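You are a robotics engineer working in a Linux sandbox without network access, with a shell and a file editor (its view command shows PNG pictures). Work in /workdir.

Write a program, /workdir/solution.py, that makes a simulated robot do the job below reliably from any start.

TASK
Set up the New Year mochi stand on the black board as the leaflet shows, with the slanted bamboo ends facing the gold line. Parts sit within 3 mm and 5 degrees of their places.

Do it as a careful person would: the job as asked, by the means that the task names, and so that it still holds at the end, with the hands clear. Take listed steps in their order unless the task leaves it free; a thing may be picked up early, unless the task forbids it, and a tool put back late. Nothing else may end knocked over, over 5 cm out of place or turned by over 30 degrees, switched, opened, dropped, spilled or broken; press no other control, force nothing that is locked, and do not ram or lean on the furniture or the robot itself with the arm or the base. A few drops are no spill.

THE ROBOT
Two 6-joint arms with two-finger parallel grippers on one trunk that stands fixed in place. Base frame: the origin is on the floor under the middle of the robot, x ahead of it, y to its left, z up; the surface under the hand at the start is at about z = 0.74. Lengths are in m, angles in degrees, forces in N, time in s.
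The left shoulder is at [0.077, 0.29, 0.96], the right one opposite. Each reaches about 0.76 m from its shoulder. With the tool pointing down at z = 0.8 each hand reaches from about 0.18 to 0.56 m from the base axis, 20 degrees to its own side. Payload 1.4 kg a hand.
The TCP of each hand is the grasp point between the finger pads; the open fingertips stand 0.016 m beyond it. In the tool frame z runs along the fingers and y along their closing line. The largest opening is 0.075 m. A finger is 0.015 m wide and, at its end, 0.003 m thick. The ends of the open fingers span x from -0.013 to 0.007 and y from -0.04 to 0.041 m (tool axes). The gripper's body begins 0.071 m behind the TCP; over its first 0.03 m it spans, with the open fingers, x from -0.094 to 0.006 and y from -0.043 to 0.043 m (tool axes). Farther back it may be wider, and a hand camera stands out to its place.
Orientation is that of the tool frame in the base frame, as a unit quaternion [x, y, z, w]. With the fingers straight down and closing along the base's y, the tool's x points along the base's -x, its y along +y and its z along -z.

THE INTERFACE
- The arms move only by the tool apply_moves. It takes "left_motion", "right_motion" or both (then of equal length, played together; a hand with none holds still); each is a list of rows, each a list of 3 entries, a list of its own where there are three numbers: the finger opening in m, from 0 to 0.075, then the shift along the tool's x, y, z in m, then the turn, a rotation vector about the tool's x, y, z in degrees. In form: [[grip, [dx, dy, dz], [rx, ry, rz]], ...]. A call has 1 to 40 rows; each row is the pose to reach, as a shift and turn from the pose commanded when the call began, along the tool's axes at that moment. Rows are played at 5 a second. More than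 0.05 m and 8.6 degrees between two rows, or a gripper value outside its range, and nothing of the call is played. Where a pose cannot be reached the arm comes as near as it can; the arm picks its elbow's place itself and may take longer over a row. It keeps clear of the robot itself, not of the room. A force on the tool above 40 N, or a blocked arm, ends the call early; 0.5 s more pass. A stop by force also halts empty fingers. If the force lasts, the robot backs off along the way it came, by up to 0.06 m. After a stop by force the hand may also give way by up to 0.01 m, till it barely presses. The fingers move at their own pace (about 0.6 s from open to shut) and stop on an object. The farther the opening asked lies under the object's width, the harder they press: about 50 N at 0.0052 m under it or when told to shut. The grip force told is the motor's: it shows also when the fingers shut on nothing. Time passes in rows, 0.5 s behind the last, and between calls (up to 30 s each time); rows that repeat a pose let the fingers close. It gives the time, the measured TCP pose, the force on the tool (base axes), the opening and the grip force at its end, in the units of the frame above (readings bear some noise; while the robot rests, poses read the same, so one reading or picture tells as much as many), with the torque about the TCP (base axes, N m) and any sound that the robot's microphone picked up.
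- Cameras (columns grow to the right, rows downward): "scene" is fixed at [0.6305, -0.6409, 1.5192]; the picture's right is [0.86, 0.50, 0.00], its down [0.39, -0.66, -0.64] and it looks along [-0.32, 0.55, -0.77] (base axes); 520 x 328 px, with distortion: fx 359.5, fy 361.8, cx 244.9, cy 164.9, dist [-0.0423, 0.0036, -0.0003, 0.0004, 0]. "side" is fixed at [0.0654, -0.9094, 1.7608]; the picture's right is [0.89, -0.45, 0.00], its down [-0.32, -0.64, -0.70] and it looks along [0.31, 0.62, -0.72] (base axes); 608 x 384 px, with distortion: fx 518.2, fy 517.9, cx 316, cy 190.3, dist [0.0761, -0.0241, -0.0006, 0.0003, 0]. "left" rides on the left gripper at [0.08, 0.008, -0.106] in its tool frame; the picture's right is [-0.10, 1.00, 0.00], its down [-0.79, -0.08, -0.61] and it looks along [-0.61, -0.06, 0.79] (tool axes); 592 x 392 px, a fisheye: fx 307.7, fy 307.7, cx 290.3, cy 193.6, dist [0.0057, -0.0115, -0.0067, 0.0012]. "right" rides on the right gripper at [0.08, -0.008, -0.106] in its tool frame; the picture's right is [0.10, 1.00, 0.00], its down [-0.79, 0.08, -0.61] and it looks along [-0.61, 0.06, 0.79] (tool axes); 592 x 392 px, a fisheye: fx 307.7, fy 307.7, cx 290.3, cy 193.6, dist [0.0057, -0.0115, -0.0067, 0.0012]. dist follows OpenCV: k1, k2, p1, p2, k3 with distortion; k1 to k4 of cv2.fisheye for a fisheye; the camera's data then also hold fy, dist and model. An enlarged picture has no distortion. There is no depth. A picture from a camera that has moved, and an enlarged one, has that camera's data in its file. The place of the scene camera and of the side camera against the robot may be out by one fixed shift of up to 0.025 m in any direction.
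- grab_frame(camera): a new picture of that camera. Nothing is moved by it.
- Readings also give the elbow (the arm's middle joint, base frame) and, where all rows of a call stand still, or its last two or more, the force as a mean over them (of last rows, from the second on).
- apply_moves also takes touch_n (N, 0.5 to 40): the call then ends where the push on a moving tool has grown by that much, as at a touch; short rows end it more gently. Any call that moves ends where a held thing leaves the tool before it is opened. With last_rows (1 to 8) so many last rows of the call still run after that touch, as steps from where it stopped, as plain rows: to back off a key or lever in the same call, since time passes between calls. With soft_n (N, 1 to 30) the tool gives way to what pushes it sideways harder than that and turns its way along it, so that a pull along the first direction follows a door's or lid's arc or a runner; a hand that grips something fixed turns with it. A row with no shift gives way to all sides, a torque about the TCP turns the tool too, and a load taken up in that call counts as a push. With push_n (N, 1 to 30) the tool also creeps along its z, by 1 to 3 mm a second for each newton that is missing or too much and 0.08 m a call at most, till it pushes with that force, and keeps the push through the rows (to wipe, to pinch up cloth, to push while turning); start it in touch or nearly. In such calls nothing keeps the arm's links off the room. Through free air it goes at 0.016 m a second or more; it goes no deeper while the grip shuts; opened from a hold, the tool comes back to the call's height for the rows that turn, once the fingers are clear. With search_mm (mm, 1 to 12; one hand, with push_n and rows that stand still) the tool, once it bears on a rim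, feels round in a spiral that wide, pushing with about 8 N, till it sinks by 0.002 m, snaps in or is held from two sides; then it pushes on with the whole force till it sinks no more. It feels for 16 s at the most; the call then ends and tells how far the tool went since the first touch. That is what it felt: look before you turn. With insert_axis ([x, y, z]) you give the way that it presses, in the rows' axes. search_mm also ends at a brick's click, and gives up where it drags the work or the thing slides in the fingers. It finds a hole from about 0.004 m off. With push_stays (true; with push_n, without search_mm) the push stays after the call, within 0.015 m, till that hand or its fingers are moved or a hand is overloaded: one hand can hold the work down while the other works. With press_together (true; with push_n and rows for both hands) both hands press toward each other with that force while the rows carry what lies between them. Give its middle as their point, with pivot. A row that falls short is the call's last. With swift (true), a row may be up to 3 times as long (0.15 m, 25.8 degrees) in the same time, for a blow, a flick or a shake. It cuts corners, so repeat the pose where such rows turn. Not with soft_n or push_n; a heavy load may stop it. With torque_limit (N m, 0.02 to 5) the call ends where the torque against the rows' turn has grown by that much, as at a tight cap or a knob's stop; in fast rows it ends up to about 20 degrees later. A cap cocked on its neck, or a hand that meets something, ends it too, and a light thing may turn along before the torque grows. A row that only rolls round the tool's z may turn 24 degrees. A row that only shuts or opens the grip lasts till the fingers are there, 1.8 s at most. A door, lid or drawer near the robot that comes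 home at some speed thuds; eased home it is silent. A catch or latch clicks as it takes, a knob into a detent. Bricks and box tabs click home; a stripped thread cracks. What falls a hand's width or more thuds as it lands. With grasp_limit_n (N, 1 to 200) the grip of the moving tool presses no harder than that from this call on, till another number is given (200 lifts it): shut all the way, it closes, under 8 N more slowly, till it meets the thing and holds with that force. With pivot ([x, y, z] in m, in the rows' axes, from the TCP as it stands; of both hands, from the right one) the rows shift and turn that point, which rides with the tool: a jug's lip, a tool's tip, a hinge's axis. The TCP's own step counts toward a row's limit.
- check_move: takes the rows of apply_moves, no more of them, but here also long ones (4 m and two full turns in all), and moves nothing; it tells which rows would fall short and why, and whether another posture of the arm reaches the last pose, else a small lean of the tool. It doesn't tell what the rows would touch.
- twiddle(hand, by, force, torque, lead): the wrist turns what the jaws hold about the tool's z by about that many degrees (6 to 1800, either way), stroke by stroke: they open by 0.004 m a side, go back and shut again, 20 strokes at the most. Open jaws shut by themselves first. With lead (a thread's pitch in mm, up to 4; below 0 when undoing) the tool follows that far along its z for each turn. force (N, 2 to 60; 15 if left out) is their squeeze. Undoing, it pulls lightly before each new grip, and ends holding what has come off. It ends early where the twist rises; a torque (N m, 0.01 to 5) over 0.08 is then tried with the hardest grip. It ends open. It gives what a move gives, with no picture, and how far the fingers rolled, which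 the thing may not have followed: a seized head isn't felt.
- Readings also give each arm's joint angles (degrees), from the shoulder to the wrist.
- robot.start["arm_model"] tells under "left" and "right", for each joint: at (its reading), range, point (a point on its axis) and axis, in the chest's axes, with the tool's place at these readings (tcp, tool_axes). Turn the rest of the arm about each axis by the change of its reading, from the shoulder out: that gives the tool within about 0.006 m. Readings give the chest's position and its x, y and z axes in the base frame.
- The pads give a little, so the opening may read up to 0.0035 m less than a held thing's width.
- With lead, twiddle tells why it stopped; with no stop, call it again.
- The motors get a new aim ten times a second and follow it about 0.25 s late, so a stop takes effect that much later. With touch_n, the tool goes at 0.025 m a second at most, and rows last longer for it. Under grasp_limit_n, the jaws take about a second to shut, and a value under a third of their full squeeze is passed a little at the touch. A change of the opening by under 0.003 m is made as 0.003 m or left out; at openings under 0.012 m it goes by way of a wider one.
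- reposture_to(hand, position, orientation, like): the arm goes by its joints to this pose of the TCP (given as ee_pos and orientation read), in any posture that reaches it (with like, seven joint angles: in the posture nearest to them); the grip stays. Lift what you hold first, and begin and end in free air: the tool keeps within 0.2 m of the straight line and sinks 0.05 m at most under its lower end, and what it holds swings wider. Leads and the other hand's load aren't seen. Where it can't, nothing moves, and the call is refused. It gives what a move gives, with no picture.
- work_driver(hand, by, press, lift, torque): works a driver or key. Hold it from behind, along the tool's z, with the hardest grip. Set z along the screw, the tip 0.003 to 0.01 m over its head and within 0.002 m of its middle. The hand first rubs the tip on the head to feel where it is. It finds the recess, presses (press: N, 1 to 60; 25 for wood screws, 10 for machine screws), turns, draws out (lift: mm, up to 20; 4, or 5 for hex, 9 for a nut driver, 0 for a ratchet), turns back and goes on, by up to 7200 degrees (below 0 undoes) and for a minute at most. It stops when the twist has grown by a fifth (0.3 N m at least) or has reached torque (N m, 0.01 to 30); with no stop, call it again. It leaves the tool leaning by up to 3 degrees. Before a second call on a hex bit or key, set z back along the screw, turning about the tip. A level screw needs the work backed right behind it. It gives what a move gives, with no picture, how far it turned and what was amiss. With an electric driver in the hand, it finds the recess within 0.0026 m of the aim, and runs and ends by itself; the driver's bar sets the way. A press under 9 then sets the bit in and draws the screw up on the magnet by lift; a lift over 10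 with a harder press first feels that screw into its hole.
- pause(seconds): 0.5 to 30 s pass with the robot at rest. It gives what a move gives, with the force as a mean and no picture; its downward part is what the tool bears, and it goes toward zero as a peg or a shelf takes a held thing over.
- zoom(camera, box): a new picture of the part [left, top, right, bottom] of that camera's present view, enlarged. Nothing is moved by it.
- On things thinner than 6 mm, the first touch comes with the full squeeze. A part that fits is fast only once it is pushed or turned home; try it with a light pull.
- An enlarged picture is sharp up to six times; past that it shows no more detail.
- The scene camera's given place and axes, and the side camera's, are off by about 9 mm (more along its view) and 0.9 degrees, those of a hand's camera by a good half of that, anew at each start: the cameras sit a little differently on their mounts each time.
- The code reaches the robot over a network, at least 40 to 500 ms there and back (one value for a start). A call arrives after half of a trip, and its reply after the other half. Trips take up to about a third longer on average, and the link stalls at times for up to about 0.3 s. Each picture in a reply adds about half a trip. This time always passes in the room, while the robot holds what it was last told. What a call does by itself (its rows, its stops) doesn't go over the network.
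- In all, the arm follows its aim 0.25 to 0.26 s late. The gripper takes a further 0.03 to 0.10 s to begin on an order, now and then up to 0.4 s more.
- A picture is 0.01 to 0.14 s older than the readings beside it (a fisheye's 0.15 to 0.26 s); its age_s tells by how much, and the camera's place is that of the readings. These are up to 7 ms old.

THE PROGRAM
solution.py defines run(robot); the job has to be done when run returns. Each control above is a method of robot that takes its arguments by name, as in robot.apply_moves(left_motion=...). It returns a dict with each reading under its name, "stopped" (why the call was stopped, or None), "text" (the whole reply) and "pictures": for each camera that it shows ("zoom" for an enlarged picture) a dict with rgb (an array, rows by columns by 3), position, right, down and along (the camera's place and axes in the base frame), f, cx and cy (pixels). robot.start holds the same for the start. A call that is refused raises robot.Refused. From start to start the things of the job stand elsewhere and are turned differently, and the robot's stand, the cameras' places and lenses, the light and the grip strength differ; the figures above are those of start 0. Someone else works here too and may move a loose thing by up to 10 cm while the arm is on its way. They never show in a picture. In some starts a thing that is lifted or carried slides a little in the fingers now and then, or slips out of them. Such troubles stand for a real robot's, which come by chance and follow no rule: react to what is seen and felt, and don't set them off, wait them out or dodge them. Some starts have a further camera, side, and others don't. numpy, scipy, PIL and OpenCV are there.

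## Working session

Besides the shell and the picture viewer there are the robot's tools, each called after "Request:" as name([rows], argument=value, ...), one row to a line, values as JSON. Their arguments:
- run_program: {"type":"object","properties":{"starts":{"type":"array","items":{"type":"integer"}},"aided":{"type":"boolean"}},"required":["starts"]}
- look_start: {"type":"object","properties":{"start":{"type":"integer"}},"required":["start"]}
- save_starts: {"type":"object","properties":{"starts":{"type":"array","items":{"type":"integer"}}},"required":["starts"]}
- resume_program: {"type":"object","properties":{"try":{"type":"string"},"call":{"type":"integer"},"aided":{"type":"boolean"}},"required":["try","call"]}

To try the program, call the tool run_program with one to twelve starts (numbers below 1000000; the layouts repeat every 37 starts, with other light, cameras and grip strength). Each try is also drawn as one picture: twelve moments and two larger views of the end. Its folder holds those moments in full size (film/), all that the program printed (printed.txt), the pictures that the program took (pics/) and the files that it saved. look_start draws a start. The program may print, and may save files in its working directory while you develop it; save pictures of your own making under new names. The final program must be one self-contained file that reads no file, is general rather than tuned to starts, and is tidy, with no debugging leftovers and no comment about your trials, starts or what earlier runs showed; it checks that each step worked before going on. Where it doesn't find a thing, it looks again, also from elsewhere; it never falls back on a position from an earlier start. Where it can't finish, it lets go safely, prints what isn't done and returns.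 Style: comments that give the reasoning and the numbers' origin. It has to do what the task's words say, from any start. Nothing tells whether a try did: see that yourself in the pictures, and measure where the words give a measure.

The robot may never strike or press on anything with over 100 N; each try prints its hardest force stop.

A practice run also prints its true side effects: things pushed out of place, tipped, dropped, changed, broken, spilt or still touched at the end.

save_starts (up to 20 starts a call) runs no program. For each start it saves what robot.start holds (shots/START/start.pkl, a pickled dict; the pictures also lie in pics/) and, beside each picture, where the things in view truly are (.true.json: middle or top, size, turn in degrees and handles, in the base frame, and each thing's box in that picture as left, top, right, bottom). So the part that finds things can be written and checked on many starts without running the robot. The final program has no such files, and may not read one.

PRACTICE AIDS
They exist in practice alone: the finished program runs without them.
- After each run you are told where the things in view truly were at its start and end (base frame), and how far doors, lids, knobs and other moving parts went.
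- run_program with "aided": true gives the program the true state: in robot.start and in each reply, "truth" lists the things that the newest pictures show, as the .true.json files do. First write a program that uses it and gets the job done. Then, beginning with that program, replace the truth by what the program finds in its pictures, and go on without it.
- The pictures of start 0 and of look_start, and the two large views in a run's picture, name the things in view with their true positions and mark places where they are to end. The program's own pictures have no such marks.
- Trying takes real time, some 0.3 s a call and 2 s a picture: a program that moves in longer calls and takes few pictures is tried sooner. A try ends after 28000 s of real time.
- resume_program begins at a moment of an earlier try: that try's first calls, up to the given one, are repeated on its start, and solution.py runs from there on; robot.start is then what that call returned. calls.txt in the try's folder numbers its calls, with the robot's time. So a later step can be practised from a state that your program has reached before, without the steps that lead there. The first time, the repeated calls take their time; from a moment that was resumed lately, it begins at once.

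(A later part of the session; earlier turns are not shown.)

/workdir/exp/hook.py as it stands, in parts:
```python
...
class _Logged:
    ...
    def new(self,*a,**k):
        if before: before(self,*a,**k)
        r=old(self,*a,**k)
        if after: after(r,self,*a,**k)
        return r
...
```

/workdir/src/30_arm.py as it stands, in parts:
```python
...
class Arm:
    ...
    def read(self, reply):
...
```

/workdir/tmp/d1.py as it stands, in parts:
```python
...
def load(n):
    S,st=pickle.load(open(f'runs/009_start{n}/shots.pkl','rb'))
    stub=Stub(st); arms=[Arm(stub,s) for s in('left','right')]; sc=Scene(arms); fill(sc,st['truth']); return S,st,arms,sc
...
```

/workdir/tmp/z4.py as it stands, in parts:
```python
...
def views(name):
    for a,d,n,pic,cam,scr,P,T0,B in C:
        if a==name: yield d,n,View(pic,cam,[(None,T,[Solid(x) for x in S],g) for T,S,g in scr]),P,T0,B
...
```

```bash
cd /workdir && awk '/PLAN large/{c++} c>=1' runs/033_start13/log.txt | cut -c1-170 | head -42; awk '/^--- (7[5-9]|80) /{p=1;print;next} /^--- /{p=0} p' runs/033_start13/calls_text.txt | grep -v "^left\|chest\|elbow\|orientation\|moment\|joint" | cut -c1-160
```

```text
PLAN large mochi @69 t118 right cost 1.0 19/30  > 19/46 goal [0.0, -0.0, 52.0] 
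  measure large mochi @73 t132 q0.96 n137 [-0.2 -1.1 2.9 | 0.3 -0.2 0.0] est-truth 1.0 -0.3 z-0.8 yaw 0.0 lean 0.3/0
  approach @74 t136 [-0.7 0.3 1.1 | -0.1 -0.1 0.2]
  measure large mochi @76 t136 q0.93 n137 [0.3 -0.6 0.4 | -0.2 0.0 -0.0] est-truth 1.3 -0.9 z-0.3 yaw 0.0 lean 0.2/0
  grip @77 t138 62.0 -> 60.8 mm 0.1 N
   !! stopped 78 stopped in row 8 (right hand): the held thing left the tool; the commanded pose is now the measured one
  grip @78 t141 45.6 -> 45.6 mm 0.6 N
  grip @79 t141 45.6 -> 45.6 mm 1.3 N
   !! stopped 80 stopped in row 6 (right hand): the held thing left the tool; the commanded pose is now the measured one
  await @81 t144 45.6 mm 0.1 N
  feels False 45.6 mm 0.1 N
TROUBLE @81 t144 the large mochi has slipped out of the fingers
  feels False 45.6 mm 0.1 N
  find large mochi 1 q0.72 n80 (0.311 -0.303 2) est-truth 3.3 0.5 z-2.6 yaw 0.0 lean 12.0/0
PLAN large mochi @84 t149 right cost 1.1 8/53  > 19/24 goal [0.0, -0.0, 52.0] 
  measure large mochi @87 t159 q0.35 n134 NONE
TROUBLE @87 t159 the large mochi isn't where it was
  find large mochi 1 q0.71 n82 (0.311 -0.304 -6) est-truth 4.6 -0.7 z-1.7 yaw 0.0 lean 7.6/0
PLAN large mochi @90 t166 right cost 1.0 12/47  > 19/24 goal [0.0, -0.0, 52.0] 
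  measure large mochi @93 t174 q0.26 n125 NONE
TROUBLE @93 t174 the large mochi isn't where it was
  find large mochi 1 q0.65 n91 (0.310 -0.304 -1) est-truth 5.0 -1.4 z-1.9 yaw 0.0 lean 2.5/0
PLAN large mochi @96 t181 right cost 0.9 17/31  > 19/46 goal [0.0, -0.0, 52.0] 
  measure large mochi @99 t192 q0.51 n137 [-3.3 -1.9 -1.5 | -0.9 1.0 0.1] est-truth 1.9 -3.1 z-3.5 yaw 0.0 lean 3.2/0
  approach @100 t196 [-1.8 0.5 1.7 | 0.1 0.3 0.2]
  measure large mochi @102 t196 q0.61 n137 [0.9 0.8 0.8 | -0.9 0.4 0.1] est-truth 2.9 -2.2 z-2.7 yaw 0.0 lean 3.7/0
  nudge [-2.7 -0.5 0.8 | 1.0 -0.1 0.1]
  nudge [-2.7 -0.5 0.9 | 1.0 -0.1 0.1]
  grip @105 t200 62.0 -> 61.6 mm 0.0 N
  grip @106 t203 45.6 -> 48.8 mm 1.8 N
  grip @107 t204 45.6 -> 48.8 mm 1.6 N
   !! stopped 109 stopped in row 6 (right hand): the held thing left the tool; the commanded pose is now the measured one
  await @110 t210 44.4 mm 0.1 N
  feels False 44.4 mm 0.1 N
TROUBLE @110 t210 the large mochi has slipped out of the fingers
  feels False 44.4 mm 0.1 N
  find large mochi 1 q0.95 n83 (0.366 -0.251 -3) est-truth -0.0 -0.2 z-2.6 yaw 0.0 lean 7.6/0
PLAN large mochi @113 t214 right cost 1.0 22/37  > 29/61 goal [0.0, -0.0, 52.0] 
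  measure large mochi @116 t221 q0.92 n137 [2.0 0.9 1.8 | -1.0 1.2 0.1] est-truth 2.2 0.9 z-0.8 yaw 0.0 lean 8.9/0
  approach @117 t226 [2.9 1.9 0.9 | 0.2 -0.3 0.5]
  measure large mochi @119 t226 q0.94 n139 [0.7 0.0 0.3 | 0.2 -2.5 0.0] est-truth 2.4 0.9 z-0.5 yaw 0.0 lean 6.3/0
  nudge [1.6 0.5 0.0 | -0.5 2.5 -0.4]
--- 75 grab_frame camera=right
taken
--- 76 zoom camera=right box=[168, 72, 359, 263]
2.81 times; it has an f, cx and cy of its own
--- 77 apply_moves right_motion=2 rows, last [0.062, -0.0, 0.0, -0.0, -0.0, 0.0, -0.0] grasp_limit_n=2.5
time_s: 137.7
right_ee_pos: [0.2966, -0.3066, 0.7577]
right_contact_force: [1.4, -0.4, 0.7]
right_mean force: [0.21, -0.73, 1.89]
right_gripper_width: 0.0608
right_grasp_force: 0.1
--- 78 apply_moves right_motion=10 rows, last [0.0456, -0.0, 0.0, -0.0, -0.0, 0.0, -0.0]
time_s: 140.7
right_ee_pos: [0.2967, -0.3068, 0.7577]
right_contact_force: [0.0, 0.2, 0.1]
right_mean force: [-0.48, -0.76, 1.78]
right_gripper_width: 0.0456
right_grasp_force: 0.6
stopped in row 8 (right hand): the held thing left the tool; the commanded pose is now the measured one
--- 79 apply_moves right_motion=1 rows, last [0.0456, 0.0, -0.0, 0.0, 0.0, 0.0, -0.0] grasp_limit_n=1
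time_s: 141.4
right_ee_pos: [0.2967, -0.3068, 0.7577]
right_contact_force: [-0.1, -0.8, -0.3]
right_mean force: [0.01, 0.0, 0.1]
right_gripper_width: 0.0456
right_grasp_force: 1.3
--- 80 apply_moves right_motion=7 rows, last [0.0456, -0.0159, -0.0089, -0.0358, 1.837, -0.481, -0.6944]
time_s: 143.4
right_ee_pos: [0.3002, -0.3069, 0.7893]
right_contact_force: [-0.2, -0.8, -2.3]
right_gripper_width: 0.0456
right_grasp_force: 0.1
stopped in row 6 (right hand): the held thing left the tool; the commanded pose is now the measured one
```

```bash
cd /workdir && python3 - <<'E'
import pickle,numpy as np
from PIL import Image
V,_=pickle.load(open('runs/033_start13/views.pkl','rb'))
sel=[v for v in V if v['n'] in (76,87,93,99,116,135,134)]
print([v['n'] for v in sel])
W=Image.new('RGB',(1500,1000))
for i,v in enumerate(sel[:6]): W.paste(Image.fromarray(v['pic']['rgb']).resize((500,500)),((i%3)*500,(i//3)*500))
W.save('tmp/v.png')
for v in V:
    if 74<v['n']<140 and v['truth']:
        for t in v['truth']:
            if t['name'].startswith('large'): print(v['n'],t['centre'],t.get('size'),t['yaw'],t.get('tilt'))
E
```

```text
[76, 87, 93, 99, 116, 134, 135]
75 [0.301, -0.304, 0.751] [0.058, 0.055, 0.023] 75.0 0
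76 [0.301, -0.304, 0.751] [0.058, 0.055, 0.023] 75.0 0
84 [0.304, -0.306, 0.751] [0.058, 0.055, 0.023] 78.0 0
86 [0.304, -0.306, 0.751] [0.058, 0.055, 0.023] 78.0 0
87 [0.304, -0.306, 0.751] [0.058, 0.055, 0.023] 78.0 0
90 [0.304, -0.306, 0.751] [0.058, 0.055, 0.023] 78.0 0
92 [0.304, -0.306, 0.751] [0.058, 0.055, 0.023] 78.0 0
93 [0.304, -0.306, 0.751] [0.058, 0.055, 0.023] 78.0 0
96 [0.304, -0.306, 0.751] [0.058, 0.055, 0.023] 78.0 0
98 [0.304, -0.306, 0.751] [0.058, 0.055, 0.023] 78.0 0
99 [0.304, -0.306, 0.751] [0.058, 0.055, 0.023] 78.0 0
101 [0.304, -0.306, 0.751] [0.058, 0.055, 0.023] 78.0 0
102 [0.304, -0.306, 0.751] [0.058, 0.055, 0.023] 78.0 0
113 [0.367, -0.254, 0.751] [0.058, 0.055, 0.023] 94.0 0
115 [0.367, -0.254, 0.751] [0.058, 0.055, 0.023] 94.0 0
116 [0.367, -0.254, 0.751] [0.058, 0.055, 0.023] 94.0 0
118 [0.367, -0.254, 0.751] [0.058, 0.055, 0.023] 94.0 0
119 [0.367, -0.254, 0.751] [0.058, 0.055, 0.023] 94.0 0
126 [0.449, -0.045, 0.843] [0.058, 0.055, 0.023] 98.0 5
127 [0.449, -0.045, 0.843] [0.058, 0.055, 0.023] 98.0 5
129 [0.45, -0.046, 0.846] [0.058, 0.055, 0.023] 97.0 5
130 [0.45, -0.046, 0.846] [0.058, 0.055, 0.023] 97.0 5
134 [0.45, -0.046, 0.825] [0.058, 0.055, 0.023] 97.0 0
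135 [0.45, -0.046, 0.825] [0.058, 0.055, 0.023] 97.0 0
137 [0.45, -0.046, 0.825] [0.058, 0.055, 0.023] 97.0 0
138 [0.45, -0.046, 0.825] [0.058, 0.055, 0.023] 97.0 0
```

View /workdir/tmp/v.png

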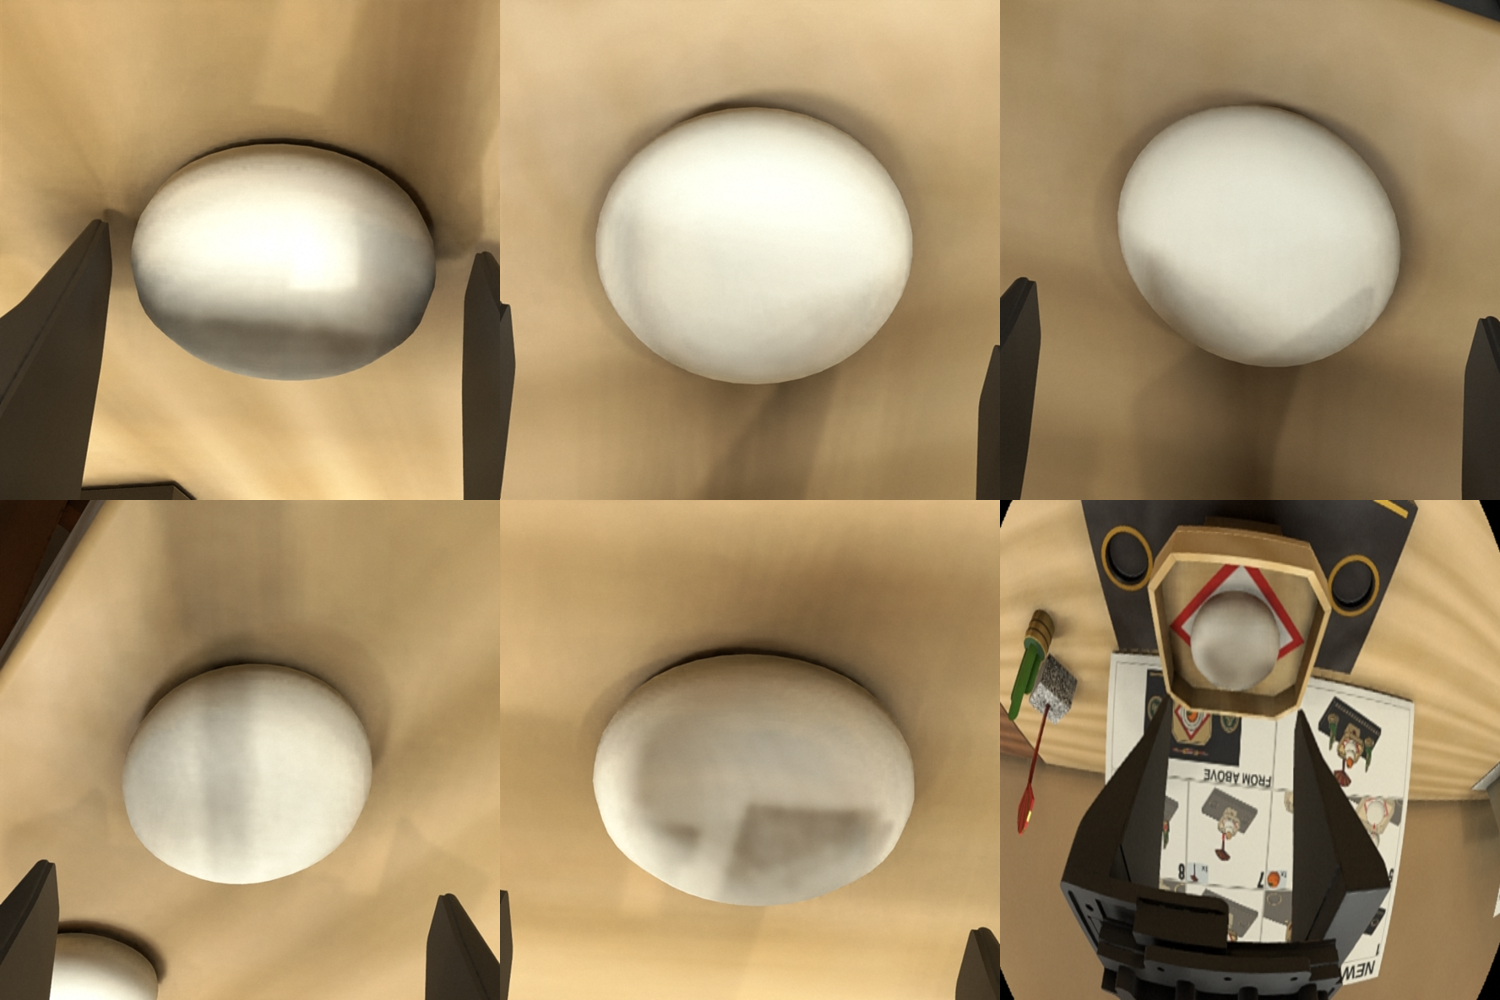

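```bash
cd /workdir && cat > tmp/f9.py <<'E'
import re,sys,glob,numpy as np
from scipy.spatial.transform import Rotation as Ro
for d in sorted(sum([glob.glob('runs/%s_*'%r) for r in sys.argv[1:]],[])):
    txt=open(d+'/calls_text.txt').read().split('--- ')[1:]
    L=open(d+'/log.txt').read().split('\n'); on=False
    for i,l in enumerate(L):
        if l.startswith('PLAN'): on='fan' in l and 'handover' not in l; side=l.split()[4] if on else None
        if l.startswith(('NOTE','INSPECT')): on=False
        if on and 'SEATED' in l:
            n=int(re.search(r'@(\d+)',[x for x in L[i:] if x.startswith('  grip')][0])[1])
            def g(k,key): return np.array(eval(re.search(side+'_'+key+r': (\[.*\])',txt[k-1])[1]))
            j=n-2
            while 'apply_moves' not in txt[j-1].split('\n')[0]: j-=1
            P=[g(k,'ee_pos') for k in (j,n-1,n)]; F=[g(k,'contact_force') for k in (j,n-1,n)]
            m=[x for x in L[i:] if 'measure fan' in x][0]; o=re.search(r'\| (\S+) (\S+) (\S+)\]',m)
            f=lambda v:'%5.1f %5.1f %5.1f'%tuple(v)
            print(d[5:8],d[-2:],side[0],l[9:].ljust(34),'relax',f((P[1]-P[0])*1e3),'open',f((P[2]-P[1])*1e3),'F',f(F[0]),'>',f(F[1]),'=>',o[1],o[2])
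E
python3 tmp/f9.py 032 033
```

```text
032 37 r [0.4 1.0 0.3 | 0.6 -0.1 -0.3]      relax  -0.3   1.4   0.8 open   0.1  -0.2   0.0 F   0.7   0.7   2.8 >   0.1  -0.4   0.2 => -0.0 -0.2
032 37 r [0.4 0.7 0.4 | 0.5 -0.3 0.0]       relax  -0.5   1.6   0.8 open   0.0   0.0   0.1 F  -0.8   0.4   2.6 >   0.1   0.8  -0.9 => 2.2 -0.3
032 37 r [1.1 0.4 0.3 | -0.1 -0.3 0.1]      relax   0.9  -1.5   1.0 open   0.0   0.1   0.2 F   2.3  -1.2   6.7 >  -2.9   0.8  -1.1 => -0.1 -0.1
032 37 r [0.3 0.6 0.3 | 0.8 0.1 -0.2]       relax   0.1   0.8   0.8 open   0.0   0.2   0.1 F   0.8  -0.2   2.2 >   0.3   0.0  -0.5 => -0.1 -0.4
032 38 l [-0.8 -0.2 -0.0 | -0.9 0.5 0.3]    relax  -0.8  -1.7   1.2 open  -0.1  -0.1  -0.1 F  -0.1   0.6   3.3 >   1.6   0.3   0.6 => -1.3 3.1
032 38 r [0.1 0.9 -0.0 | 0.5 -0.4 0.1]      relax  -1.2   2.0   1.2 open  -0.1   0.2   0.1 F  -0.3  -0.1   2.2 >  -1.3  -0.2   0.2 => 0.0 0.3
032 38 r [-0.1 0.7 -0.0 | 0.1 -0.0 0.1]     relax   1.6  -1.9   1.8 open   0.0  -0.2   0.1 F   0.4  -2.1   4.8 >  -4.2  -0.4  -0.7 => 0.1 -1.9
032 38 l [-0.8 0.6 -0.2 | -0.6 0.2 0.0]     relax  -0.6  -1.2   1.3 open  -0.4   0.0  -0.5 F  -0.1  -0.3   2.1 >   4.1   0.9   0.7 => -0.1 2.7
032 44 r [0.6 1.6 0.2 | 0.2 0.1 -0.1]       relax   1.0  -1.4   1.5 open  -0.1   0.3   0.1 F   1.8  -0.5   4.1 >  -0.7  -0.3  -0.2 => 0.0 3.1
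032 44 r [-0.9 1.8 0.4 | 0.3 0.2 -0.3]      relax  -0.7   2.2   1.7 open   0.1  -0.2  -0.1 F  -1.1   0.2   2.1 >   2.1   0.7   1.7 => 0.3 0.5
032 44 r [0.1 0.9 0.4 | 0.0 -0.0 -0.2]      relax  -0.2   1.4   1.9 open   0.0   0.1   0.2 F  -3.5   0.4   3.4 >  -1.3   0.3   0.2 => 0.1 -0.0
032 44 r [-0.0 0.9 0.2 | -0.1 -0.1 0.3]     relax  -0.7   1.5   1.8 open   0.2  -0.3   0.0 F  -1.5   1.0   4.1 >  -0.1  -0.9  -0.2 => 0.1 -0.1
032 47 r [1.2 0.4 -0.3 | 0.5 -0.1 -0.2]     relax  -0.6   1.5   1.3 open   0.2  -0.3   0.0 F  -2.4   0.7   3.9 >  -1.3  -1.1   1.9 => 0.1 0.0
032 47 r [-0.3 1.1 0.6 | 0.4 0.4 -0.5]      relax  -0.6   1.8   1.4 open   0.1  -0.1   0.1 F   1.9   0.2   6.4 >  -1.7   0.2   0.0 => 0.1 0.1
032 47 r [-0.1 1.0 0.4 | 0.1 0.0 -0.0]      relax   0.7  -1.1   1.3 open   0.1  -0.2   0.1 F   0.1   0.1   4.4 >  -1.1  -0.1  -0.7 => 0.0 -0.0
032 47 r [-0.4 1.1 0.6 | 0.5 0.2 -0.5]      relax  -0.1   0.9   1.3 open   0.0   0.1   0.0 F  -0.2   0.1   2.8 >  -0.6   0.8  -0.7 => -0.5 0.2
032 48 l [-0.1 0.4 -0.4 | -0.2 0.1 0.2]     relax  -0.6  -1.0   0.7 open   0.1   0.1  -0.3 F   0.2   0.6   2.5 >   4.6  -0.4  -0.1 => 0.0 2.5
032 48 l [0.6 0.3 -0.3 | -0.0 -0.4 -0.0]    relax  -0.7  -1.5   1.4 open  -0.2  -0.4   0.0 F   0.0   0.0   2.1 >   1.9  -0.9   0.3 => 0.0 0.3
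032 48 r [0.1 1.4 0.5 | 0.3 -0.1 -0.2]      relax   1.2  -1.4   1.1 open  -0.1   0.0   0.2 F  -1.4  -2.2   4.1 >  -3.9  -0.7   0.6 => 0.1 -0.0
032 49 l [0.3 0.2 -0.5 | -0.6 0.1 0.3]      relax   1.3   1.6   1.1 open   0.0  -0.1   0.2 F   0.6   2.8   3.1 >  -1.7   0.6  -0.8 => 0.1 0.0
032 49 l [-0.6 0.0 0.1 | -0.9 0.6 0.6]      relax  -0.1  -1.1   1.0 open   0.0   0.1   0.1 F   2.4   1.0   2.5 >   1.4   0.7  -0.6 => -3.2 2.9
032 49 l [-0.7 0.4 -0.1 | -1.1 0.4 0.3]     relax  -0.5  -2.5   1.4 open   0.1   0.7  -0.2 F  -3.0  -0.2   2.8 >   3.8   1.2   1.4 => -2.2 -0.1
032 49 l [-0.1 -0.3 0.1 | -1.0 0.4 0.3]     relax  -0.3  -1.0   1.1 open  -0.2  -0.1   0.0 F   0.5   0.7   2.8 >   1.0   0.6   0.1 => 0.0 -0.2
033 11 l [-0.0 -0.1 0.1 | -0.2 -0.1 0.3]    relax   0.7   0.7   1.2 open   0.0   0.0   0.0 F  -0.4   3.6   3.1 >   1.2   1.0   1.0 => -0.1 2.1
033 11 l [0.1 -0.5 0.4 | -0.7 0.3 0.8]      relax  -1.1  -2.0   1.0 open   0.0  -0.1   0.0 F   0.4   0.7   2.9 >   3.6   1.0   1.1 => -0.1 -2.3
033 13 l [0.0 0.1 0.6 | -0.9 -0.1 -0.4]     relax   0.3  -0.4   1.2 open   0.0  -0.1   0.1 F   0.9   0.0   3.9 >  -0.1  -0.2  -0.2 => -3.2 -0.1
033 13 r [0.3 0.6 1.1 | -0.0 -0.1 -0.1]     relax   1.2  -2.3   1.1 open   0.0   0.0   0.0 F   0.6  -0.2   4.9 >   0.0  -0.3  -1.1 => 0.2 -0.1
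033 14 r [-0.8 0.5 1.1 | -0.1 -0.1 -0.2]    relax   0.6  -0.9   0.6 open   0.3  -0.4   0.1 F   0.1   0.8   1.5 >  -0.9  -0.3  -1.3 => 0.5 -1.9
033 14 r [-0.1 0.9 0.4 | 0.0 -0.1 -0.1]     relax   0.8  -1.5   1.2 open  -0.2   0.3   0.1 F   4.9  -1.6   8.3 >  -0.2   0.1  -0.1 => 0.3 0.2
033 15 l [0.6 -0.1 0.2 | -0.1 -1.6 -0.7]    relax  -2.0  -2.0   1.4 open   0.1   0.2  -0.4 F  -0.9   1.5   1.6 >   3.8  -0.5   0.9 => -0.2 -2.9
033 17 l [0.5 -0.8 0.2 | -1.2 0.2 -0.2]     relax  -0.3  -1.1   1.2 open   0.0   0.0   0.1 F  -2.6   1.2   2.0 >  -1.1   0.6   0.2 => -3.1 0.2
033 17 l [0.2 0.7 0.2 | 0.2 -0.0 0.1]       relax   0.9   2.2   1.5 open   0.1   0.2   0.1 F   0.3   1.4   4.6 >   1.0   0.1  -0.2 => -0.1 2.6
033 19 l [0.5 0.4 0.2 | -0.3 -0.3 0.5]      relax   0.0  -0.7   0.6 open   0.0  -0.1   0.0 F  -0.4   0.7   2.2 >   1.2   0.4  -0.6 => -0.5 -2.1
033 t6 l [-0.1 0.4 -0.1 | -0.2 0.2 0.3]     relax   1.4   1.9   0.8 open  -0.3  -0.1   0.1 F  -1.7   1.1   5.1 >   0.1   0.0  -0.2 => -2.8 0.0
033 t6 r [-1.0 0.0 0.3 | 0.2 0.3 0.0]       relax   1.4  -2.2   1.4 open   0.1  -0.1   0.1 F  -4.6  -3.3   3.8 >  -0.1  -1.5  -0.7 => 0.1 2.3
033 t6 r [0.2 0.9 0.4 | -0.1 -0.2 0.2]      relax   1.3  -1.9   1.6 open  -0.3   0.3   0.0 F  -0.9  -1.2   3.4 >  -1.2  -0.4  -1.3 => 2.7 -0.0
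033 t6 r [-0.5 1.1 0.5 | 0.8 0.0 0.4]       relax  -1.0   1.5   1.3 open  -0.1   0.1   0.1 F  -4.3  -1.1   2.7 >  -1.3  -0.4  -1.0 => 0.2 0.0
033 t7 r [-0.1 1.7 0.9 | 0.1 0.2 -0.7]      relax   1.1  -1.2   1.6 open   0.3  -0.4   0.3 F  -0.6  -1.5   4.2 >  -4.3  -1.0  -0.9 => 0.3 1.4
033 t7 r [-0.1 1.4 0.8 | -0.0 -0.3 0.1]     relax  -0.8   2.4   1.5 open   0.2  -0.2   0.2 F  -0.3   0.9   4.1 >  -1.3  -0.5   0.9 => 0.3 1.5
```

```bash
cd /workdir && awk '/PLAN fan @236/{p=1} /TROUBLE/{if(p){print; exit}} p' runs/033_start11/log.txt | grep -v "  board" | cut -c1-150; echo; awk '/PLAN fan @139/{p=1} /TROUBLE/{if(p){print; exit}} p' runs/033_start19/log.txt | grep -v "  board" | cut -c1-150
```

```text
PLAN fan @236 t445 left cost 0.7 65/26  > 65/24 goal [66.0, 0.0, -16.0] 
  measure fan @240 t455 q0.71 n255 [-0.3 -0.6 -0.2 | 0.1 0.2 0.1] est-truth 0.6 -0.4 z0.7 yaw 0.2 lean 0.3/0
  approach @241 t461 [1.1 0.6 -0.8 | 0.1 0.0 0.2]
  measure fan @243 t461 q0.77 n302 [0.2 -0.3 0.2 | 0.1 -0.1 -0.1] est-truth 0.6 -0.8 z0.8 yaw 0.1 lean 0.3/0
  grip @244 t464 0.0 -> 2.0 mm 56.0 N
  watch @247 t474 right face 0.90
  measure fan @251 t474 q0.82 n292 [-1.3 1.2 -0.1 | -0.2 0.6 -1.3] est-truth 0.2 1.6 z1.2 yaw -0.7 lean 0.2/0
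  measure fan @256 t480 q0.86 n283 [-0.1 -0.2 0.1 | -0.0 0.0 -0.1] est-truth -0.5 1.1 z1.5 yaw -1.0 lean 0.5/1
  approach @257 t486 [-0.7 -0.6 -1.3 | -0.1 0.5 0.0]
  nudge [-0.0 -1.2 -1.4 | -0.0 -0.5 -0.6]
  nudge [0.7 1.8 -4.6 | 0.7 -0.3 0.0]
  nudge [0.3 -0.2 -3.0 | 0.3 1.0 1.3]
  stir @262 t498 [1.4 1.7 3.4 | -0.7 -0.1 0.2]
  measure fan @266 t498 q0.91 n262 [-0.6 -0.1 -0.3 | -0.1 0.3 0.0] est-truth 0.4 1.9 z1.2 yaw -0.8 lean 0.8/1
  measure fan @271 t503 q0.88 n278 [0.4 -0.3 0.6 | 0.1 -0.1 -0.1] est-truth 0.3 1.5 z2.5 yaw -0.8 lean 1.0/1
  measure fan @276 t507 q0.89 n288 [0.1 -0.2 -0.4 | -0.1 -0.0 -0.0] est-truth 0.2 1.2 z0.9 yaw -0.9 lean 0.4/0
  approach @277 t513 [-0.1 -1.5 0.3 | -0.3 -0.1 -0.1]
  nudge [-1.1 1.1 -3.1 | 0.5 0.9 1.0]
  nudge [-2.3 1.2 -7.2 | 0.7 1.3 1.1]
  nudge [-1.1 0.6 -5.7 | 0.6 1.3 1.2]
  nudge [-0.8 0.1 -1.0 | 0.4 1.2 1.4]
  stir @283 t527 [1.5 0.1 4.0 | -0.8 -0.0 0.2]
  measure fan @287 t527 q0.89 n261 [-0.5 0.4 -0.2 | 0.0 0.2 -0.2] est-truth 0.1 1.8 z1.0 yaw -1.1 lean 0.7/0
  measure fan @292 t531 q0.86 n277 [0.3 -0.0 0.4 | 0.1 -0.1 -0.0] est-truth -0.3 1.6 z2.0 yaw -1.1 lean 1.3/1
  measure fan @297 t535 q0.88 n284 [0.0 -0.3 0.0 | 0.0 -0.0 0.1] est-truth 0.1 1.0 z1.8 yaw -1.8 lean 0.1/0
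  approach @298 t541 [0.3 -0.8 -0.0 | -0.3 -0.5 -0.2]
  nudge [-0.6 2.1 -6.2 | 0.5 0.7 0.9]
  nudge [-2.8 1.6 -5.7 | 0.4 2.3 2.1]
  nudge [-1.1 0.4 -4.8 | 0.1 2.4 2.5]
  nudge [1.6 0.0 -4.3 | -0.0 1.9 2.6]
  stir @304 t555 [2.8 -2.1 5.6 | -1.0 -1.4 -0.2]
  measure fan @308 t555 q0.90 n264 [-0.2 0.4 -0.6 | 0.0 0.1 0.1] est-truth -0.2 1.3 z2.0 yaw -1.2 lean 1.6/1
  measure fan @313 t560 q0.91 n275 [0.1 -0.1 0.4 | 0.0 -0.0 -0.1] est-truth -0.7 1.0 z1.9 yaw -1.7 lean 1.1/1
  measure fan @318 t564 q0.94 n291 [0.0 -0.4 -0.3 | -0.1 0.0 0.1] est-truth -0.1 1.4 z1.3 yaw -0.8 lean 0.2/0
  approach @319 t570 [-0.1 -0.9 1.0 | -0.3 -0.2 -0.1]
  nudge [-0.6 1.4 -2.5 | 0.3 0.7 0.9]
  nudge [-3.8 1.9 -7.0 | 0.4 2.1 1.6]
  nudge [-2.3 1.0 -5.8 | 0.2 2.2 2.0]
  nudge [3.6 -0.2 -5.6 | -0.1 1.4 2.4]
  stir @325 t584 [3.2 -2.1 5.1 | -0.9 -1.6 -0.2]
  measure fan @329 t584 q0.92 n264 [-0.2 0.4 -0.2 | 0.0 0.1 0.1] est-truth -0.3 1.4 z2.0 yaw -1.2 lean 1.8/2
TROUBLE @330 t589 the fan won't go into its place

PLAN fan @139 t298 left cost 0.9 65/31  > 65/24 goal [66.0, 0.0, -16.0] 
  measure fan @142 t308 q0.71 n295 [-0.6 -1.4 2.1 | 0.2 -0.2 0.7] est-truth 0.7 -0.4 z0.8 yaw 0.3 lean 0.9/1
  approach @143 t314 [-0.1 0.1 -1.9 | 0.1 0.3 0.2]
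  measure fan @145 t314 q0.81 n389 [0.1 0.5 -0.6 | -0.0 -0.1 -0.0] est-truth 0.7 0.1 z0.2 yaw 0.3 lean 1.0/1
  grip @146 t317 0.0 -> 2.1 mm 58.7 N
  watch @149 t330 right face 0.83
  measure fan @153 t330 q0.97 n367 [-0.9 -0.1 0.6 | -0.2 0.5 -0.5] est-truth 1.7 1.7 z1.2 yaw -0.3 lean 1.2/1
  measure fan @158 t336 q0.95 n362 [-0.1 -0.1 0.3 | -0.1 0.1 -0.2] est-truth 1.3 1.3 z1.5 yaw -0.4 lean 0.8/1
  approach @159 t343 [-1.4 -0.5 -4.2 | -0.1 0.6 0.2]
  nudge [0.6 -1.4 -1.9 | -0.2 -0.6 -0.5]
  nudge [-0.0 -0.8 -2.3 | -0.0 -0.3 -0.3]
  nudge [-0.0 -0.9 -2.3 | -0.1 -0.3 -0.3]
  nudge [0.1 -1.0 -2.3 | -0.1 -0.3 -0.2]
  stir @165 t358 [0.6 -0.9 4.8 | -1.1 -0.0 0.3]
  measure fan @169 t358 q0.97 n343 [-0.2 0.6 -0.2 | 0.2 0.1 0.2] est-truth 1.1 1.9 z1.6 yaw -0.6 lean 0.8/1
  measure fan @174 t363 q0.94 n352 [0.2 -0.7 0.5 | -0.2 -0.1 -0.2] est-truth 1.1 1.5 z2.2 yaw -1.3 lean 1.2/2
  measure fan @179 t368 q0.91 n360 [0.1 -0.1 0.2 | -0.0 -0.0 -0.1] est-truth 2.2 1.8 z1.2 yaw -0.6 lean 0.3/1
  approach @180 t375 [-0.2 0.5 -1.6 | 0.6 0.8 0.3]
  nudge [0.6 -0.6 -1.7 | -0.0 -0.3 -0.3]
  stir @183 t384 [1.3 -2.3 5.2 | -1.2 -0.7 -0.0]
  measure fan @187 t384 q0.96 n343 [0.1 1.1 -0.9 | 0.3 -0.0 0.4] est-truth 1.2 1.7 z1.5 yaw -0.8 lean 1.3/2
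  measure fan @192 t390 q0.95 n351 [-0.0 -0.5 0.6 | -0.3 0.0 -0.2] est-truth 1.4 1.9 z1.9 yaw -0.2 lean 1.1/2
  measure fan @197 t396 q0.94 n355 [0.0 -0.2 -0.4 | -0.0 -0.0 -0.1] est-truth 1.6 2.0 z0.8 yaw -1.1 lean 0.5/0
  approach @198 t402 [1.5 0.5 -1.7 | 0.8 -0.1 0.2]
  nudge [1.1 -0.2 -1.4 | 0.8 0.0 0.1]
  nudge [0.2 -0.3 -1.7 | 0.8 0.2 0.1]
  stir @202 t413 [-0.2 -1.2 4.3 | -1.0 -0.5 -0.1]
  measure fan @206 t413 q0.98 n342 [0.0 0.7 -0.2 | 0.2 -0.0 0.3] est-truth 1.3 2.1 z0.5 yaw -1.0 lean 1.0/1
  measure fan @211 t418 q0.96 n353 [-0.1 -0.5 0.4 | -0.3 0.1 -0.2] est-truth 1.9 1.5 z2.2 yaw -0.5 lean 1.2/2
  measure fan @216 t423 q0.93 n361 [0.1 -0.3 -0.2 | 0.1 -0.1 -0.0] est-truth 1.5 1.3 z1.3 yaw -1.1 lean 0.1/1
  approach @217 t430 [1.0 0.3 -1.9 | 0.7 -0.2 -0.1]
  nudge [1.3 -0.4 -2.8 | 0.7 -0.5 -0.4]
  nudge [-0.2 -0.4 -3.8 | 0.7 0.1 -0.1]
  nudge [-0.2 -0.5 -3.8 | 0.7 0.1 -0.1]
  nudge [-0.3 -0.5 -3.7 | 0.7 0.1 -0.1]
  stir @223 t444 [1.1 -0.9 4.3 | -1.1 -0.5 0.1]
  measure fan @227 t444 q0.97 n345 [-0.1 0.4 -0.4 | 0.2 0.0 0.2] est-truth 2.0 1.8 z1.4 yaw -0.8 lean 1.0/1
TROUBLE @228 t450 the fan won't go into its place
```

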